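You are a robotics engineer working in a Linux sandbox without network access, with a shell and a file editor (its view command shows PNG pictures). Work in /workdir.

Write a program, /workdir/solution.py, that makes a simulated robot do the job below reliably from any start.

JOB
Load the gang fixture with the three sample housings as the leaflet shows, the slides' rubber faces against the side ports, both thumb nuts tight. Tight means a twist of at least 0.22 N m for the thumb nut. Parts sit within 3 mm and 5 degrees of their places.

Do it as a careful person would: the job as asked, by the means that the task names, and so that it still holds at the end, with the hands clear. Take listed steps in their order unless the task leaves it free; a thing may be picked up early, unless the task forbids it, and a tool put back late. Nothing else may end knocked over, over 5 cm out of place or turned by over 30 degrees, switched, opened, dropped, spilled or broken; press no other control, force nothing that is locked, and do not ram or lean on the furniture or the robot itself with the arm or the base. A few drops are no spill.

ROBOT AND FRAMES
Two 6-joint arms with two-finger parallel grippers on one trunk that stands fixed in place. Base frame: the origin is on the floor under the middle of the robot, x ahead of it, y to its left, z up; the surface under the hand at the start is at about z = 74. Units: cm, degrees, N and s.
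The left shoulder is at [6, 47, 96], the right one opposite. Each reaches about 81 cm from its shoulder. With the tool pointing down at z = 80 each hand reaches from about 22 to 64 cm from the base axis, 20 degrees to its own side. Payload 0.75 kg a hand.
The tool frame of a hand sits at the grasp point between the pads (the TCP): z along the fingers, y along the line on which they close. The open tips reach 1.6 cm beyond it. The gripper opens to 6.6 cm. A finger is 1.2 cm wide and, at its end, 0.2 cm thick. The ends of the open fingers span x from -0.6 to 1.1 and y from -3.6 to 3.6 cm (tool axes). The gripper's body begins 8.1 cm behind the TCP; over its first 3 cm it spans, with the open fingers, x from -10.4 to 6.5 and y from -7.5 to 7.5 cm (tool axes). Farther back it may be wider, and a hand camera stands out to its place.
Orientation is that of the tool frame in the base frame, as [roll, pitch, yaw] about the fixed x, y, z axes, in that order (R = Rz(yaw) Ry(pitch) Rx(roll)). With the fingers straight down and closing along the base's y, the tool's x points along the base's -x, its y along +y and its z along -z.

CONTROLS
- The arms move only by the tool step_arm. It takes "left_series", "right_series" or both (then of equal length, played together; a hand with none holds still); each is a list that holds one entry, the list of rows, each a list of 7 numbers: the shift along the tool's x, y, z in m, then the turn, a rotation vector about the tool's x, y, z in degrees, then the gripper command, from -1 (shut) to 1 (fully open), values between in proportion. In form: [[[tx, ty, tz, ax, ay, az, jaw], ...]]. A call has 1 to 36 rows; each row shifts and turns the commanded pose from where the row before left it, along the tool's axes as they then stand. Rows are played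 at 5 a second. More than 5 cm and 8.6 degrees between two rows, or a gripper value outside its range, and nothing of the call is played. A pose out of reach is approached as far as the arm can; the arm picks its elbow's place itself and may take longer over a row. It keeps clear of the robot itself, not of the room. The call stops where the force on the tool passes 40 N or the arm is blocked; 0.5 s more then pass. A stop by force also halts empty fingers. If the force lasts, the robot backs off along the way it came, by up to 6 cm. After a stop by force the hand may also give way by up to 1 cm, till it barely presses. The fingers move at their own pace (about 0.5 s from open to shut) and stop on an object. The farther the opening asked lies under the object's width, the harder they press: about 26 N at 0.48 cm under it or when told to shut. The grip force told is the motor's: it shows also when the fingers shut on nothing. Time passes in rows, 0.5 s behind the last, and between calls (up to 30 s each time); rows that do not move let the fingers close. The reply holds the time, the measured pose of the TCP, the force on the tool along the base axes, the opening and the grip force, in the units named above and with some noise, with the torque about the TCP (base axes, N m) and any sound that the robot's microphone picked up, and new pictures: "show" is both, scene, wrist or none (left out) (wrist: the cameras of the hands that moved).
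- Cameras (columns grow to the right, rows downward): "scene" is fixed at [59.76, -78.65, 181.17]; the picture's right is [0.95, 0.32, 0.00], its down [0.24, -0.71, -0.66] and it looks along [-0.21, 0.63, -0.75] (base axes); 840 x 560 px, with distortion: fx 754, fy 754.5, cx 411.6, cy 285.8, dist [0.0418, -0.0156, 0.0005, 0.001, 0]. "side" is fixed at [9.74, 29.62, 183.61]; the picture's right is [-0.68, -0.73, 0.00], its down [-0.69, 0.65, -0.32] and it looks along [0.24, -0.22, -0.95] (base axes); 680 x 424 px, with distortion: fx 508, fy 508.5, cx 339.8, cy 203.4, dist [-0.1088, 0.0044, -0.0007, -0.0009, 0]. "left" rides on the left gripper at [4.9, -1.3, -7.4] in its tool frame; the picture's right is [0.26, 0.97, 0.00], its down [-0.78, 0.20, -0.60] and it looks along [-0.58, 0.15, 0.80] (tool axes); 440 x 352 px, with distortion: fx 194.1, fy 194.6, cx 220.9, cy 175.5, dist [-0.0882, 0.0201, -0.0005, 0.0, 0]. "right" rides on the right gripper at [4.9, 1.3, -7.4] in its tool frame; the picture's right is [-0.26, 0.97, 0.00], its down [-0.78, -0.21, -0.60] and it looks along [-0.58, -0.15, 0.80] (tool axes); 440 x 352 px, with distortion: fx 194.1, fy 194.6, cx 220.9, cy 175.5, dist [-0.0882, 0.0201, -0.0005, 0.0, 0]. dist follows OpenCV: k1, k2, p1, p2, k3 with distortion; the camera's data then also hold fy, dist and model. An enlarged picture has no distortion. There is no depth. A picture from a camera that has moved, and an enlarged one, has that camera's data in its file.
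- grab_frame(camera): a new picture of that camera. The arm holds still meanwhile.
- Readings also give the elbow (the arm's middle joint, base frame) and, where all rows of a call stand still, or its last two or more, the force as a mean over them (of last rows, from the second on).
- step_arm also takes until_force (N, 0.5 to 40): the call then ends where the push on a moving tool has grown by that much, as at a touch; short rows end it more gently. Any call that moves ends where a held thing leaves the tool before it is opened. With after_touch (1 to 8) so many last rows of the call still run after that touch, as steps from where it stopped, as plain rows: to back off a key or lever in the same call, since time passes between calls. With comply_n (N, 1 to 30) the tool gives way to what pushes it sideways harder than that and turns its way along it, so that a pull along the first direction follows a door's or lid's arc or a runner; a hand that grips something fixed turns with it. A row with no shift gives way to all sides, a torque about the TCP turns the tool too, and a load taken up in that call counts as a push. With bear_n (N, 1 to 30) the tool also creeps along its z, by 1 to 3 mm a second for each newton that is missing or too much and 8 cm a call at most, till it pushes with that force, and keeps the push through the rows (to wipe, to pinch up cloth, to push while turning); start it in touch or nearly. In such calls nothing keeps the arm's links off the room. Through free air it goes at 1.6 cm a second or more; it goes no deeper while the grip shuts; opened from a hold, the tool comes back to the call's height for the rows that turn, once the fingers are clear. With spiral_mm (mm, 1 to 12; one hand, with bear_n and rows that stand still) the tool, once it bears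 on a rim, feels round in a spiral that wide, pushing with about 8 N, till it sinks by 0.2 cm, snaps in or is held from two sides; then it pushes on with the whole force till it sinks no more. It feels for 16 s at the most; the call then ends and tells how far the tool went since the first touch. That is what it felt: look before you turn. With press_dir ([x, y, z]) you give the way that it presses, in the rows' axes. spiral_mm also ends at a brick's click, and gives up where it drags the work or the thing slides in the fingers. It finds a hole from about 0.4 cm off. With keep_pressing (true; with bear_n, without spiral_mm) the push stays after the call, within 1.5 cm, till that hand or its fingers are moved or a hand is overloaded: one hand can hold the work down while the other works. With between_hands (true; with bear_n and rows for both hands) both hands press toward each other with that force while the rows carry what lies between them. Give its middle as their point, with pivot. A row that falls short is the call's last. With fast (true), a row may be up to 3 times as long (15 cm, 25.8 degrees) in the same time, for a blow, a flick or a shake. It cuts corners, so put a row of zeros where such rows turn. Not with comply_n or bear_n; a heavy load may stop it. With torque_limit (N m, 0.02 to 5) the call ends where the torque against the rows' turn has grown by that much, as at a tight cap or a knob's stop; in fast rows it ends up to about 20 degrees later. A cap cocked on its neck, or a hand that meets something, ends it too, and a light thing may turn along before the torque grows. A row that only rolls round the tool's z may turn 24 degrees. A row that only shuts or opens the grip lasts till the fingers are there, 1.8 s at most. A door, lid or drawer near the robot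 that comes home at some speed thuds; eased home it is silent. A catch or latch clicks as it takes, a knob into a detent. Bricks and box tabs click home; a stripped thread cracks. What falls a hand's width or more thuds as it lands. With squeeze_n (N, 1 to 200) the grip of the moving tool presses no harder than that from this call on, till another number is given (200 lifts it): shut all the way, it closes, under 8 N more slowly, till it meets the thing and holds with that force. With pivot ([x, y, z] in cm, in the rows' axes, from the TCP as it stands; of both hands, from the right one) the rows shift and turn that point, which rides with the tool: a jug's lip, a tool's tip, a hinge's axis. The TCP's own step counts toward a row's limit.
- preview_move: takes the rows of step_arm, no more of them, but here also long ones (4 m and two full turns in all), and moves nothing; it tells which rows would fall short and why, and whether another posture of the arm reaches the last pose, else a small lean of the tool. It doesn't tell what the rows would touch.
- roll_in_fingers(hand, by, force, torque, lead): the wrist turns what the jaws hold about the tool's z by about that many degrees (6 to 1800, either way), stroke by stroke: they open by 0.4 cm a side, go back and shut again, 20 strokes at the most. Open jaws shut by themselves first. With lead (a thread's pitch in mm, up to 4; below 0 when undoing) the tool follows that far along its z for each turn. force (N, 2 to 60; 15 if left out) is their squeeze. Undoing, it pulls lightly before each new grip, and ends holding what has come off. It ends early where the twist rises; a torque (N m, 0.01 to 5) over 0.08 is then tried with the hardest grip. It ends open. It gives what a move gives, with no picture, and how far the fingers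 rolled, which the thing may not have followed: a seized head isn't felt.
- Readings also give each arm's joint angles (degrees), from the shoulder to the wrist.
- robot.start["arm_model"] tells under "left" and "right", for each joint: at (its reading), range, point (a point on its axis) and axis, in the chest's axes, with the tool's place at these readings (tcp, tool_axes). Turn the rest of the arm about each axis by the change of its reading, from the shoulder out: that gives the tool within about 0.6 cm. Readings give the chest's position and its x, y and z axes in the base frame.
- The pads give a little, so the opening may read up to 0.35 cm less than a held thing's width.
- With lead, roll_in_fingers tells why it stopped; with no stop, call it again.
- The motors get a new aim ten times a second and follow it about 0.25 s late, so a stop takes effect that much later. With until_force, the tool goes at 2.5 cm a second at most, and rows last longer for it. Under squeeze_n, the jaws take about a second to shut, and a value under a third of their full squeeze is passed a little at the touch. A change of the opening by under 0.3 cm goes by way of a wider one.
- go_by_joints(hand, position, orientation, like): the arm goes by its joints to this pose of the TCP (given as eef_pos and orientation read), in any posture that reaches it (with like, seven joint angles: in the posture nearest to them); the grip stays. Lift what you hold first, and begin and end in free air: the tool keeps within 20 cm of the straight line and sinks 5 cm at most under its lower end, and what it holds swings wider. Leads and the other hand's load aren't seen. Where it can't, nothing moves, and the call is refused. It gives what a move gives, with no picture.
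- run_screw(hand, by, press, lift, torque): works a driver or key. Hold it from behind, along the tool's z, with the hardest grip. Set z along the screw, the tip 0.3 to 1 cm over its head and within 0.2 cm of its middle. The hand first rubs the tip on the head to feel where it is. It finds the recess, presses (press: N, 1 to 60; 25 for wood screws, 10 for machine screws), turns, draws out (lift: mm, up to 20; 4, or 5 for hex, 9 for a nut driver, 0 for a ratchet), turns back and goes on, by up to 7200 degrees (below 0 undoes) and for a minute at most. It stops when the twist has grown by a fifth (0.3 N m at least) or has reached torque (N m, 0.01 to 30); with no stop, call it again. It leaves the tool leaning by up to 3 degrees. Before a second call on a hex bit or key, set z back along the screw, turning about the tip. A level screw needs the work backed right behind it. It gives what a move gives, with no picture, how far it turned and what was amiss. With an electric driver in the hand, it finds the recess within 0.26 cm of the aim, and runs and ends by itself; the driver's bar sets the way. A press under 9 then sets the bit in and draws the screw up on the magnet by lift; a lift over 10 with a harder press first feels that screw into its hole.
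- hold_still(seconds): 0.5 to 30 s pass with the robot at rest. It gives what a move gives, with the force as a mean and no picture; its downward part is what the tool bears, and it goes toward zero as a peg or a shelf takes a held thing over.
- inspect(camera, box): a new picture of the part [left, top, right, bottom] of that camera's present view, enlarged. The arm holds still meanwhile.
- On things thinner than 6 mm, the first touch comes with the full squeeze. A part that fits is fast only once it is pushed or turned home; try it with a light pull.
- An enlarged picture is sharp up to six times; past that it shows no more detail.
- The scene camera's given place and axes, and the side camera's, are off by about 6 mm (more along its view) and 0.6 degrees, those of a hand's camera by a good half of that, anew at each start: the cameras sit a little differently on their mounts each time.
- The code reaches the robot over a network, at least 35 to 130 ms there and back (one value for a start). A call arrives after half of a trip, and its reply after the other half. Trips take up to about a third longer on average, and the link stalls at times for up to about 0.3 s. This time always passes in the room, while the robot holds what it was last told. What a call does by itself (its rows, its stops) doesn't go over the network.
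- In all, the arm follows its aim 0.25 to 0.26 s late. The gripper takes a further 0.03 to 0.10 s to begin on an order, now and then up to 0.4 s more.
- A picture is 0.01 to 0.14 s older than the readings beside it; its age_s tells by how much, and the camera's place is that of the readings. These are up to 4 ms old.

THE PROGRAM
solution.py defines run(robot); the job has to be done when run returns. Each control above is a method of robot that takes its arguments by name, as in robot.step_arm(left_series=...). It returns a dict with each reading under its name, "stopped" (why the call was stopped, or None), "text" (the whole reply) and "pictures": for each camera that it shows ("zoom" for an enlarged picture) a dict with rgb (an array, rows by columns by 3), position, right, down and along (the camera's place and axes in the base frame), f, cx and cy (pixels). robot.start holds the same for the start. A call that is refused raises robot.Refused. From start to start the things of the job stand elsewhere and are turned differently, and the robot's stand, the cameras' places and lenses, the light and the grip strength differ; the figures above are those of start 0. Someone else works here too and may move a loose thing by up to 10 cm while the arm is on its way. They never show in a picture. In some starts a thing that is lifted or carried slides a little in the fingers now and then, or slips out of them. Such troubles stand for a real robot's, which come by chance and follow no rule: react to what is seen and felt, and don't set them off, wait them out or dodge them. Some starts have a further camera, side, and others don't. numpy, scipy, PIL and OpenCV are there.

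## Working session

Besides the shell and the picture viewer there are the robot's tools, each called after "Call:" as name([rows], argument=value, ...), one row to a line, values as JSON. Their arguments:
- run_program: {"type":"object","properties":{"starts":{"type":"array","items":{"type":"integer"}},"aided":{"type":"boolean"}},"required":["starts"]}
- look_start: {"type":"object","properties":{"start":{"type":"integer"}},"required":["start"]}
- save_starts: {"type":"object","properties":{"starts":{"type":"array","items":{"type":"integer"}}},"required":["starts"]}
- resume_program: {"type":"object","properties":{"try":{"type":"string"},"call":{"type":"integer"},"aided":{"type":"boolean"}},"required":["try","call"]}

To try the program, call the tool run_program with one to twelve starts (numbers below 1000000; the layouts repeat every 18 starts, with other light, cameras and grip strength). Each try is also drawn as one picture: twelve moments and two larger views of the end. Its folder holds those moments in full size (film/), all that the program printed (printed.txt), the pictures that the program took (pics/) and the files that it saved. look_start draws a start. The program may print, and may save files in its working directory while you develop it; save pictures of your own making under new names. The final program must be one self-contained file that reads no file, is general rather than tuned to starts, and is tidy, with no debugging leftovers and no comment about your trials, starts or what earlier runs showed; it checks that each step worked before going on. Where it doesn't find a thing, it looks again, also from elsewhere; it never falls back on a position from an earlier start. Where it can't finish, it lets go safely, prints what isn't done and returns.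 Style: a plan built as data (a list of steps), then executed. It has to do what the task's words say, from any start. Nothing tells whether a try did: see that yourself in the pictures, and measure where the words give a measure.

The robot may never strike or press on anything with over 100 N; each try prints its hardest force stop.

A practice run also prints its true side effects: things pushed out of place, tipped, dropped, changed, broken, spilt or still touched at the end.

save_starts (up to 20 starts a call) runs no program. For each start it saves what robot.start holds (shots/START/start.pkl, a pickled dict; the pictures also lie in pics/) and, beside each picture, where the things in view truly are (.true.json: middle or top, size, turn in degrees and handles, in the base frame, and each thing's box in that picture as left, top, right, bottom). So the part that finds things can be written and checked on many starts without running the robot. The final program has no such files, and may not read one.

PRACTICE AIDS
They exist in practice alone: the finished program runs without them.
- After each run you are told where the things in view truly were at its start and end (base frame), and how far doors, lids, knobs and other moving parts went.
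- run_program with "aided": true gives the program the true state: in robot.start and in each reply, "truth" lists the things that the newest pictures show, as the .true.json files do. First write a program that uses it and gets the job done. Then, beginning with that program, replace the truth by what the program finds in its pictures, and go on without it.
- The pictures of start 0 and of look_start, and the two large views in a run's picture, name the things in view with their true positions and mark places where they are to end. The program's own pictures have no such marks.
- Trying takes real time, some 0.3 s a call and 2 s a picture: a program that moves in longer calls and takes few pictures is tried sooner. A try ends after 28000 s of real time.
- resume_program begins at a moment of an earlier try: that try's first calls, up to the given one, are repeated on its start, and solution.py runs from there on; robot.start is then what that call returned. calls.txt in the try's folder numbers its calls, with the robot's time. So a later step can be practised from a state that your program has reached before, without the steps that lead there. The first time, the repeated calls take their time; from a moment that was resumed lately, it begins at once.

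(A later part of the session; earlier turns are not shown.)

```bash
cd /workdir && ls && wc -l src/*.py
```

```text
build.sh
dev.py
ed.py
finger.py
fixmodel.py
housing.py
housing2.py
housing3.py
hv.py
ins.py
lg.sh
mont.py
parts.py
pics
resume.sh
runs
shots
show.py
solution.py
src
src_ctx6
src_ctx7
src_ctx9
start0
t1.py
t10.py
t11.py
t12.py
t13.py
t14.py
t15.py
t16.py
t17.py
t18.py
t19.py
t2.py
t20.py
t21.py
t22.py
t23.py
t24.py
t25.py
t26.py
t27.py
t28.py
t3.py
t30.py
t31.py
t32.py
t33.py
t34.py
t35.py
t36.py
t37.py
t38.py
t39.py
t4.py
t40.py
t41.py
t42.py
t43.py
t44.py
t45.py
t46.py
t47.py
t5.py
t6.py
t7.py
t8.py
t9.py
tab.py
tmp
vis.py
x1.py
x10.py
x11.py
x12.py
x13.py
x14.py
x15.py
x16.py
x2.py
x3.py
x4.py
x5.py
x6.py
x7.py
x8.py
x9.py
xlib.py
xlog.py
   118 src/a_geom.py
   329 src/b_fit.py
   273 src/c_models.py
   132 src/d_find.py
   211 src/e_arm.py
    79 src/f_hand.py
    94 src/g_plan.py
   225 src/h_bench.py
   125 src/i_moves.py
   317 src/j_skills.py
   203 src/k_job.py
  2106 total
```

```bash
cd /workdir && cat src/k_job.py
```

```text
# ---------------------------------------------------------------- the job

ORDER = [HOUSING, SLIDE, SLEEVE, NIPPLE, BAR, NUT]


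class Loader(Handler):
    """Does the steps of the job. A step that meets with trouble can be begun again."""

    def __init__(self, robot):
        super().__init__(robot)
        self.robot, self.seats, self.due = robot, fixture_seats(), []

    def loads(self):
        return [hand.load for hand in self.hands if hand.load]

    def easiest(self, things, stops):
        """The easiest carry of one of these things to one of these stops; None if there is none."""
        terrains = [self.terrain([thing]) for thing in things]
        carries = [Carry(hand, thing, stops, terrain) for thing, terrain in zip(things, terrains) for hand in self.hands]
        return min((carry for carry in carries if np.isfinite(carry.cost)), key=lambda carry: carry.cost, default=None)

    def plan_carry(self, things, goals):
        """The first carry on the easiest way of one of these things to one of the goals."""
        kind, seat = things[0].kind, goals[0].seat
        carry = self.easiest(things, goals)
        if carry and carry.cost < 9 + goals[0].onward:
            return carry
        terrain = self.terrain(things if len(things) == 1 else ())
        spare = [Stop(other.T, other) for other in self.seats.values()
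                 if seat and other.kind is kind is not NUT and other is not seat and not other.thing]
        return self.easiest(things, rate_stops(self.hands, kind, goals, spare + table_stops(kind, things, terrain), terrain))

    def move(self, carry):
        log("   carry", carry.hand.side, carry.thing.kind.name, carry.thing.T[:3, 3], "to", carry.stop.seat and carry.stop.seat.name, carry.target[:3, 3], "sweep", carry.stop.sweep, "tilt", round(angle_between(carry.grip.T[:3, 2], -UP)), "yaw", round(heading(carry.grip.T[:3, 1])), "w", carry.grip.width, "cost", float(carry.cost), "t", carry.hand.reply["t"])
        if carry.thing.held is None:
            self.pick(carry)
        self.put(carry)

    def terrain_at_turn(self, thing):
        """What will stand in the way when it is a thing's turn to be loaded."""
        before = ORDER[:ORDER.index(thing.kind)]
        loaded = sum((seat.kind.shape.bulk.at(seat.T) for seat in self.seats.values() if seat.kind in before), self.room())
        return Terrain(self.bulk([thing] + [other for other in self.things if other.kind in before]) + loaded)

    def set_out(self, thing):
        """Put a thing on the table where it is easy to take to a seat; says whether there is a way to."""
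        goals = [Stop(seat.T, seat) for seat in self.seats.values() if seat.kind is thing.kind]
        places = table_stops(thing.kind, [thing], self.terrain([thing]))
        rated = rate_stops(self.hands, thing.kind, goals, places, self.terrain_at_turn(thing))
        carry = self.easiest([thing], rated[len(goals):])
        if carry:
            self.move(carry)
        return bool(carry)

    def rake(self, thing):
        """Push a small thing that no hand can grip to where one can; says whether there is a way to."""
        goals = rake_stops(self.hands, thing, self.terrain([thing])) if thing.kind.size < 5 else []
        slides = [slide for slide in self.all(SLIDE) if not slide.seat] or self.all(SLIDE)
        for _ in range(4):
            carry = self.plan_carry(slides, goals) if goals else None
            if carry is None:
                return False
            slides, thing.missing = [carry.thing], carry.stop.sweep is not None
            self.move(carry)
            if thing.missing:
                thing.T = shifted(thing.T, carry.stop.sweep)
                self.recover()
                return True
        return False

    def fetch(self, *kinds):
        """Set out, within easy reach, those things that the loaded fixture would be in the way of."""
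        things = self.loads() + [thing for kind in kinds for thing in self.all(kind) if thing.held is None]
        for thing in things * 5:
            if thing in things:
                later = self.terrain_at_turn(thing)
                cost = min(stop_costs(hand, thing.kind, thing.kind.grips, [Stop(thing.T)], later).min() for hand in self.hands)
                if thing.held is None and cost < (2.2 if thing.kind is BAR else 5) or self.set_out(thing):
                    things.remove(thing)
                else:
                    self.rake(thing)

    def fill(self, seat):
        """Bring a thing to a seat, or, if none can be gripped, at least within reach."""
        things = self.loads() or [thing for thing in self.all(seat.kind) if not (thing.seat and thing.seat.thing is thing)]
        if things[0].kind is not seat.kind:
            return self.set_out(things[0])
        for _ in range(5):
            carry = self.plan_carry(things, [Stop(seat.T, seat)])
            if carry is None:
                if not any(self.rake(thing) for thing in things if thing.held is None):
                    raise Trouble(f"no way to bring a {seat.kind.name} to its seat")
                return
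            things = [carry.thing]
            self.move(carry)
            if seat.thing:
                return

    def load(self, name):
        """Fill the seat of that name, after any earlier one that has been emptied."""
        self.due.append(self.seats[name])
        for _ in range(6):
            empty = [seat for seat in self.due if not seat.thing]
            if not empty:
                return
            self.fill(empty[0])
        raise Trouble(f"the {name} is not in its seat")

    def tighten(self, name):
        """Turn a nut till it has taken the full torque in a slow stroke."""
        self.load(name)
        nut = self.seats[name].thing
        hand, angle = nut.wrench.hand, 110
        hand.opening = hand.OPEN
        self.hover(hand, nut.wrench.tool, 4.0)
        while (free := self.turn_nut(nut, angle)) or angle > 110:
            angle = 2 * Wrench.SPAN if free else 110
            if nut.wrench.turns > 12:
                raise nut.lost("does not get tight")
        self.leave_nut(nut)
        if nut.wrench.turns < 4:
            raise Trouble(f"the {name} binds")

    def calibrate_hand(self, number):
        self.calibrate(self.hands[number])

    def park(self):
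        for hand in self.hands:
            self.travel_alone(hand, hand.rest)

    def back_off(self, hand):
        """Let go of what is not the hand's load, and rise clear of all things."""
        hand.relax()
        if hand.load and not hand.holds():
            hand.load.T = hand.tool @ hand.load.held
            print(hand.load.lost("has left the fingers"))
            hand.load = None
        if not hand.load and hand.opening == 0:
            hand.set_opening(min(hand.width + PLAY, hand.OPEN))
        gap = self.terrain([hand.load]).gaps(hand.tool, hand.outline(), 1)[0]
        if gap < 1:
            self.rise(hand, hand.tool, min(max(-gap, 1.5), 10))

    def recover(self):
        for hand in self.hands:
            self.back_off(hand)
        for thing in self.things:
            if thing.missing:
                for load in self.loads():
                    self.set_out(load)
                self.search(thing)
                for seat in self.seats.values():
                    off = thing.T[:3, 3] - seat.T[:3, 3]
                    if seat.kind is thing.kind and norm(off[:2]) < 1 and off[2] > -0.5:
                        thing.seat = seat

    def do(self, step, *arguments):
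        """Do a step of the plan, and say whether it worked in the end."""
        for attempt in range(8):
            try:
                if attempt:
                    self.recover()
                step(self, *arguments)
                return True
            except (Trouble, self.robot.Refused) as trouble:
                print(f"{step.__name__}: {trouble}")
        return False

    def give_up(self):
        """Put down what the hands hold, and take them out of the way."""
        for thing in self.loads():
            carry = self.easiest([thing], table_stops(thing.kind, [thing], self.terrain([thing])))
            if carry:
                self.hover(carry.hand, carry.target @ inverse(thing.held), 4.0)
                self.set_down(carry.hand, carry.target)
        self.park()


PLAN = [
    (Loader.calibrate_hand, 0), (Loader.calibrate_hand, 1), (Loader.survey,),
    (Loader.fetch, BAR), (Loader.fetch, SLEEVE, NIPPLE), (Loader.fetch, NUT),
    *[(Loader.load, f"{place} housing") for place in ("right", "middle", "left")],
    *[(Loader.load, f"{place} slide") for place in ("middle", "left", "right")],
    *[(Loader.load, f"{place} sleeve") for place in ("left", "middle", "right")],
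    *[(Loader.load, f"{place} nipple") for place in ("left", "middle", "right")],
    (Loader.load, "bar"), (Loader.load, "right nut"), (Loader.load, "left nut"),
    *[(Loader.tighten, f"{place} nut") for place in ("left", "right", "left", "right")],
    (Loader.park,),
]


def run(robot):
    loader = Loader(robot)
    for number, step in enumerate(PLAN):
        if not loader.do(*step):
            for thing in loader.things:
                thing.missing = False
            loader.do(Loader.give_up)
            print("Not done:", "; ".join(" ".join([step.__name__, *map(str, what)]) for step, *what in PLAN[number:]))
            return
    print("The fixture is loaded and both nuts are tight.")
```

```bash
cd /workdir && cat src/j_skills.py
```

```text
# ---------------------------------------------------------------- picking up and putting down

# How far off a thing may lie, as a twist: first as a rule, then after a mishap.
ON_TABLE = [(0.3, 0.3, 0.12, 0.25, 0.25, 2), (0.8, 0.8, 0.2, 0.5, 0.5, 6)]
IN_FINGERS = [(0.15, 0.08, 0.15, 0.3, 0.4, 0.8), (0.6, 0.15, 0.6, 1.5, 8, 2)]
JUST_PUT = [(0.2, 0.2, 0.15, 0.7, 0.7, 1.5), (0.5, 0.3, 0.5, 4, 7, 2)]
ON_FIXTURE = [(0.15, 0.15, 0.1, 0.2, 0.2, 0.6), (0.4, 0.4, 0.25, 0.25, 0.25, 0.6)]


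def above(hand, T, height, spare=0.5):
    """A tool pose above T, drawn in toward the shoulder where the joints haven't so many degrees to spare."""
    inward, shifts = unit((apply(hand.base(), hand.shoulder) - T[:3, 3]) * (X + Y)), np.arange(0, 6, 0.3)
    poses = shifted(T, height * UP + np.outer(shifts, inward))
    left = hand.joints(poses)[1]
    return poses[(10 * np.minimum(left, 0.5) + np.minimum(left, spare) - 3 * shifts).argmax()]


def displacement(kind, A, B):
    """How far, in cm and degrees, a thing in pose B lies from pose A."""
    turns = [norm(turn_of(R.T @ B[:3, :3])) for R in (A @ kind.symmetries)[:, :3, :3]]
    angle = angle_between(A[:3, 2], B[:3, 2]) if len(turns) > 2 else min(turns)
    return norm(apply(A, kind.shape.middle) - apply(B, kind.shape.middle)), angle


class Wrench:
    """A hand as it stands to turn one nut: with its fingertips clear of the bar, and its wrist turned back."""

    LEVEL, SPAN, TORQUE = STUD_TOP + 0.58, 165, 0.3

    def __init__(self, hand, tool):
        self.hand, self.turns = hand, 0.0
        self.tool = tool @ pose(R=rot_z(-self.SPAN - hand.joints(tool)[0][5]))

    def stroke(self, end):
        """Turn the wrist to this reading; says whether it got there before the torque rose."""
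        hand, begin = self.hand, self.hand.q[5]
        try:
            hand.roll(end, 36, torque_limit=self.TORQUE)
        except Trouble:
            if "torque" not in hand.reply["stopped"]:
                raise
        self.turns += (hand.q[5] - begin) / 360
        log("      stroke", hand.q[5] - begin, self.turns, hand.tool[:3, 3], hand.reply[hand.side + "_ft_torque"][2], hand.width, hand.reply["stopped"] and "STOP")
        return not hand.reply["stopped"]


class Handler(Bench):
    """Picks things up and puts them down, by sight."""

    def close_up(self, hand, points):
        """A new picture, enlarged on these points."""
        view = hand.snap((points[:, None] + box_corners(*[(-0.5, 0.5)] * 3)).reshape(-1, 3))
        view.focus = (points.min(0) + points.max(0)) / 2
        if hand.load:
            hand.load.T = hand.tool @ hand.load.held
        return view

    def locate(self, thing, view, spreads, expected, shape=None):
        """The fit of a thing in a picture, near to the pose expected; None if there is no good one."""
        centre, axes, best, needed = view.focus, np.eye(6), None, 0.45
        if thing.held is not None:
            centre, axes = apply(view.hand.tool, thing.grip.pad), np.kron(np.eye(2), view.hand.tool[:3, :3])
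        for deviations, find in zip(spreads, (partial(fit_shape, tries=100), hunt_shape)):
            spread = axes * np.square(deviations) @ axes.T
            fit = find(self.expose([view], [thing]), shape or thing.kind.shape, expected, spread, centre)
            surprise = fit.temper(expected, spread, view.pixel_size(centre))
            log("      look", view.number, thing.kind.name, spreads.index(deviations), twist_between(expected, fit.T, centre), fit.share, fit.count, float(surprise))
            if fit.share > needed and fit.count > 25:
                best, needed = fit, fit.share + (0.07 if surprise < 10 else -0.03)
            view.fitted = thing.kind.name, expected, (best or fit).T, view.blockers
            if needed > 0.8 and surprise < 10:
                break
        if best and len(thing.kind.symmetries) > 2:
            best.T = best.T @ pose(R=rot_z(-heading((inverse(expected) @ best.T)[:, 0])))
        return best

    def confirm(self, hand, thing):
        """See exactly where a thing lies and, if it is small and may have fallen, which way round."""
        view, poses = self.close_up(hand, thing.corners), [thing.T]
        if thing.kind.size < 5 and (thing.unsure or thing.T[2, 2] < 0.5):
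            poses.append(twisted(thing.T, np.r_[0, 0, 0, 180 * (UP if abs(thing.T[2, 2]) < 0.5 else X)], thing.middle))
        fits = [self.locate(thing, view, ON_TABLE, T) for T in poses]
        if not any(fits):
            raise thing.lost("is not where it was")
        best = max(filter(None, fits), key=lambda fit: fit.share + 0.03 * (fit is fits[0]))
        thing.T, thing.unsure = best.T, thing.unsure and thing.kind is SLIDE
        if best is not fits[0]:
            raise Trouble(f"a {thing.kind.name} lies the other way round")

    def hover(self, hand, T, height):
        """Go to above a pose, with the elbow well bent: the camera's place is known best so."""
        self.travel(hand, hand.joints(above(hand, T, height, 11))[0])

    def rise(self, hand, T, clear):
        """Go straight up from T till clear, and some way on."""
        hand.glide(shifted(T, clear * UP), np.zeros(3), 1.2)
        hand.glide(above(hand, T, clear + 2.5, 9), np.zeros(3), 2.0)

    def line_up(self, hand, T, marks, tolerance):
        """Bring these points of the tool to where they lie in pose T. Sticky joints follow best on the way down."""
        tip = marks.mean(0)
        for _ in range(5):
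            hand.glide(above(hand, T, 1.0), tip, 1.2)
            hand.sink(T, tip)
            misses = hand.miss(T, marks)
            log("      line up", misses.ravel())
            if np.linalg.norm(misses[:, :2], axis=1).max() < tolerance and abs(misses[:, 2].mean()) < 0.2 + tolerance / 2:
                break

    def pick(self, carry):
        """Grip a thing and lift it."""
        hand, thing, grip = carry.hand, carry.thing, carry.grip
        thing.T, hand.opening = carry.pick @ inverse(grip.T), grip.width + PLAY
        height = max(4.5, thing.corners[:, 2].max() + 3 - carry.pick[2, 3])
        self.hover(hand, carry.pick, height)
        self.confirm(hand, thing)
        tool, aside, thing.mishaps = thing.T @ grip.T, grip.standoff * thing.T[:3, 2], thing.mishaps + 1
        if norm(hand.miss(tool, grip.pad)[:2] + aside[:2]) > 0.4:
            hand.glide(above(hand, shifted(tool, aside), height - 1.5), grip.pad, 1.5)
        self.line_up(hand, shifted(tool, aside), grip.pad[None], 0.22)
        if grip.standoff:
            hand.glide(tool, grip.pad, 0.3, free=False)
        hand.set_opening(0.0)
        log("      width", hand.width, grip.width, hand.miss(tool, grip.pad))
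        if abs(hand.width - grip.width + 0.1) > 0.4:
            hand.set_opening(grip.width + PLAY)
            raise thing.lost("was missed")
        clear = Stop(thing.T, thing.seat).rise
        if thing.seat:
            thing.seat.thing = thing.seat = None
        hand.load, thing.grip, thing.mishaps = thing, grip, 0
        thing.held = shifted(inverse(grip.T), hand.miss(tool, grip.pad) @ hand.tool[:3, :3] * [1, 0, 1])
        self.rise(hand, tool, clear)

    def check_hold(self, hand):
        """See how the thing lies in the fingers. Unless that is as planned, the way on has to be planned anew."""
        thing = hand.load
        thing.T = hand.tool @ thing.held
        if not hand.holds():
            raise Trouble(f"the fingers have shut on the {thing.kind.name}")
        view = self.close_up(hand, thing.corners)
        seen = self.locate(thing, view, IN_FINGERS, thing.T)
        if seen:
            thing.T, thing.held = seen.T, inverse(hand.tool) @ seen.T
            off, angle = displacement(thing.kind, inverse(thing.grip.T), thing.held)
            if off > 0.55 or angle > 5:
                thing.grip = thing.grip.changed(inverse(thing.held), angle > 12)
                raise Trouble(f"the {thing.kind.name} has slid in the fingers")
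        elif not thing.grip.loose:
            thing.grip = thing.grip.changed(thing.grip.T, True)
            raise Trouble(f"the {thing.kind.name} is not seen in the fingers")

    def look_at_seat(self, hand, seat, error):
        """A picture of a seat, and how the hand's reckoning displaces things there: as given, unless it shows that."""
        size = 3.0 if seat.under or seat.kind is NUT else 9.0
        view = self.close_up(hand, (apply(seat.T, seat.marks)[:, None] + box_corners(*[(-size, size)] * 2, (0, size))).reshape(-1, 3))
        seen = self.locate(self.things[0], view, ON_FIXTURE, pose())
        error = seen.T if seen and seen.count > 60 else error
        if seat.under:
            base = seat.under.thing
            seen = self.locate(base, view, ON_FIXTURE[:1], error @ base.T, PORT_RIM if base.kind is HOUSING else None)
            error = seen.T @ inverse(base.T) if seen and seen.count > 60 else error
        return view, error

    def insert(self, hand, seat, target):
        """Lower the thing in the hand, a little at a time, into its seat at this pose; says whether it went in."""
        thing = hand.load
        tool, marks = target @ inverse(thing.held), apply(thing.held, seat.marks)
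        tip = marks.mean(0)
        if norm(hand.miss(tool, tip)[:2]) > 0.6:
            hand.glide(above(hand, tool, seat.entry + 2.9), tip, 1.5)
        self.line_up(hand, seat.way(tool, seat.entry + 0.35), marks, 0.1 + 0.05 * (len(marks) > 1))
        height, step, unloaded = -hand.miss(tool, tip)[2], 0.9, hand.upthrust
        while height > 0.1 and step < 1.8:
            level, last = seat.way(tool, height), height
            if norm(hand.miss(level, tip)) > 0.17 and step < 1 and not (seat.lean and height < 3.2):
                hand.glide(level, tip, 0.6, free=False)
                log("      trim", hand.miss(tool, tip))
            hand.glide(seat.way(tool, max(height, 0.5) - step), tip, 0.6, free=height > 5.5)
            height = -hand.miss(tool, tip)[2]
            log("      insert", step, hand.miss(tool, tip), hand.reply[hand.side + "_contact_force"])
            step = 0.9 if height < last - 0.2 else step + 0.4
            if hand.upthrust > unloaded + 4.5 and (step > 1 or height < seat.entered):
                break
        if height > seat.entered:
            hand.relax()
            self.rise(hand, tool, seat.entry + 0.7)
        return height <= seat.entered

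    def let_go(self, hand):
        thing = hand.load
        hand.relax()
        hand.set_opening(thing.grip.width + PLAY)
        thing.T, thing.held, hand.load = hand.tool @ thing.held, None, None
        self.rise(hand, hand.tool, max(2.0, thing.corners[:, 2].max() + 0.5 - hand.tool[2, 3]))

    def set_down(self, hand, target):
        """Put the thing in the hand on the table, and see where it rests. The place counts as blocked unless it gets there."""
        thing = hand.load
        tool, foot = target @ inverse(thing.held), thing.held[:3, 3]
        self.things.append(Thing(BLOCKED, pose(apply(target, thing.kind.shape.middle) * (X + Y))))
        self.line_up(hand, shifted(tool, 0.5 * UP), foot[None], 0.5)
        for depth in (0.15, 0.45, 0.8):
            hand.glide(shifted(tool, -depth * UP), foot, 0.4, free=False)
            log("      set down", hand.miss(tool, foot))
            if hand.miss(tool, foot)[2] > -0.15:
                break
        if hand.miss(tool, foot)[2] < -0.6:
            raise Trouble(f"the {thing.kind.name} has met something")
        self.things.pop()
        self.let_go(hand)
        thing.T = target
        self.confirm(hand, thing)

    def sweep(self, hand, stop):
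        """Lower the slide in the hand to just over the table, and draw it along."""
        tool, foot = stop.T @ inverse(hand.load.held), hand.load.held[:3, 3]
        self.line_up(hand, shifted(tool, 3.3 * UP), foot[None], 0.3)
        hand.sink(tool, foot)
        for share in (0.3, 0.65, 1):
            hand.glide(shifted(tool, share * stop.sweep), foot, 0.35)
            log("      sweep", hand.miss(shifted(tool, share * stop.sweep), foot))
        hand.glide(shifted(tool, stop.sweep - 0.6 * unit(stop.sweep)), foot, 0.35)
        self.rise(hand, hand.tool, 3.5)

    def check_seated(self, hand, thing, seat, target, error):
        """See whether a thing that was let go of sits in its seat; in doubt, with a second look."""
        for look in range(2):
            if look:
                self.hover(hand, hand.tool, 3.0)
            thing.T, thing.seat = target, seat
            view, error = self.look_at_seat(hand, seat, error)
            seen = self.locate(thing, view, JUST_PUT, error @ target)
            if seen:
                thing.T = inverse(error) @ seen.T
                off, angle = displacement(thing.kind, target, thing.T)
                log("      put off", off, angle)
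                if off < 0.3 + 0.04 * seat.entry and angle < min(5, 45 / thing.kind.size):
                    thing.T, seat.thing = seat.T, thing
                    return
        if not seen:
            raise thing.lost("is not where it was put")

    def peek(self, hand, tool):
        """How far a hand must stand back from over a seat to see it past the small thing that it holds."""
        back, ray = -unit(tool[:3, 0] * (X + Y)), tool[:3, :3] @ (hand.load.held - hand.mount)[:3, 3]
        return back * max(0, 3.0 + 3.5 * (ray @ back) / ray[2]) * (hand.load.kind.size < 5)

    def put(self, carry):
        """Bring the thing in the hand to its stop."""
        hand, thing, stop, seat = carry.hand, carry.thing, carry.stop, carry.stop.seat
        for attempt in range(7):
            tool = carry.target @ inverse(thing.held)
            back = self.peek(hand, tool) * bool(seat)
            self.hover(hand, shifted(tool, back), stop.rise + 2.8)
            self.check_hold(hand)
            if seat is None:
                return self.set_down(hand, carry.target) if stop.sweep is None else self.sweep(hand, stop)
            error = self.look_at_seat(hand, seat, pose())[1]
            nudges = [0.3 * Y, 0.15 * X, 0.5 * Y] if seat.kind is SLIDE else [0.12 * X, 0.12 * Y, 0 * X]
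            target = shifted(error @ carry.target, (attempt > 1) * (-1) ** attempt * nudges[attempt // 2 - 1])
            if not self.insert(hand, seat, target):
                continue
            if seat.kind is not NUT:
                self.let_go(hand)
                return self.check_seated(hand, thing, seat, carry.target, error)
            if self.start_thread(hand, seat, target):
                return self.run_down(thing)
        thing.grip.cost += 4
        thing.grip = thing.grip.changed(thing.grip.T, True)
        raise Trouble(f"the {seat.name} does not go in")

    def start_thread(self, hand, seat, target):
        """Press the nut in the hand on its stud and turn it; says whether it has stayed down on the thread."""
        nut, tool, begin = hand.load, target @ inverse(hand.load.held), hand.aim[5]
        nut.wrench = Wrench(hand, pose(target[:3, 3] * (X + Y) + Wrench.LEVEL * UP, tool[:3, :3]) @ pose(-nut.grip.pad))
        for press in (0.6, 1.1, 1.6):
            hand.relax(press)
            nut.wrench.turns = 0.0
            nut.wrench.stroke(Wrench.SPAN)
            log("      thread", press, hand.miss(tool, nut.held[:3, 3]), hand.upthrust)
            if hand.miss(tool, nut.held[:3, 3])[2] > -0.25:
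                hand.relax()
                nut.T, nut.held, hand.load, nut.seat, seat.thing = seat.T, None, None, seat, nut
                return True
            hand.roll(begin - 10, 16)
        self.rise(hand, tool, 1.0)
        return False

    def run_down(self, nut):
        """Turn a nut most of the way down its stud."""
        while nut.wrench.turns < 4.4:
            if not self.turn_nut(nut, 2 * Wrench.SPAN):
                raise Trouble(f"the {nut.seat.name} binds")
        self.leave_nut(nut)

    def turn_nut(self, nut, angle):
        """Grip a nut anew and turn it; says whether it went all that way."""
        wrench, hand = nut.wrench, nut.wrench.hand
        hand.set_opening(hand.OPEN)
        hand.roll(-Wrench.SPAN, 16)
        for _ in range(4):
            miss = hand.miss(wrench.tool, nut.grip.pad)
            if norm(miss[:2]) < 0.22 and abs(miss[2]) < 0.24:
                break
            self.line_up(hand, wrench.tool, nut.grip.pad[None], 0.22)
        hand.set_opening(0.0)
        if abs(hand.width - nut.grip.width) > 0.4:
            raise nut.lost("is not on its stud")
        return wrench.stroke(angle - Wrench.SPAN)

    def leave_nut(self, nut):
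        hand = nut.wrench.hand
        hand.set_opening(hand.OPEN)
        self.rise(hand, hand.tool, 2.0)
```

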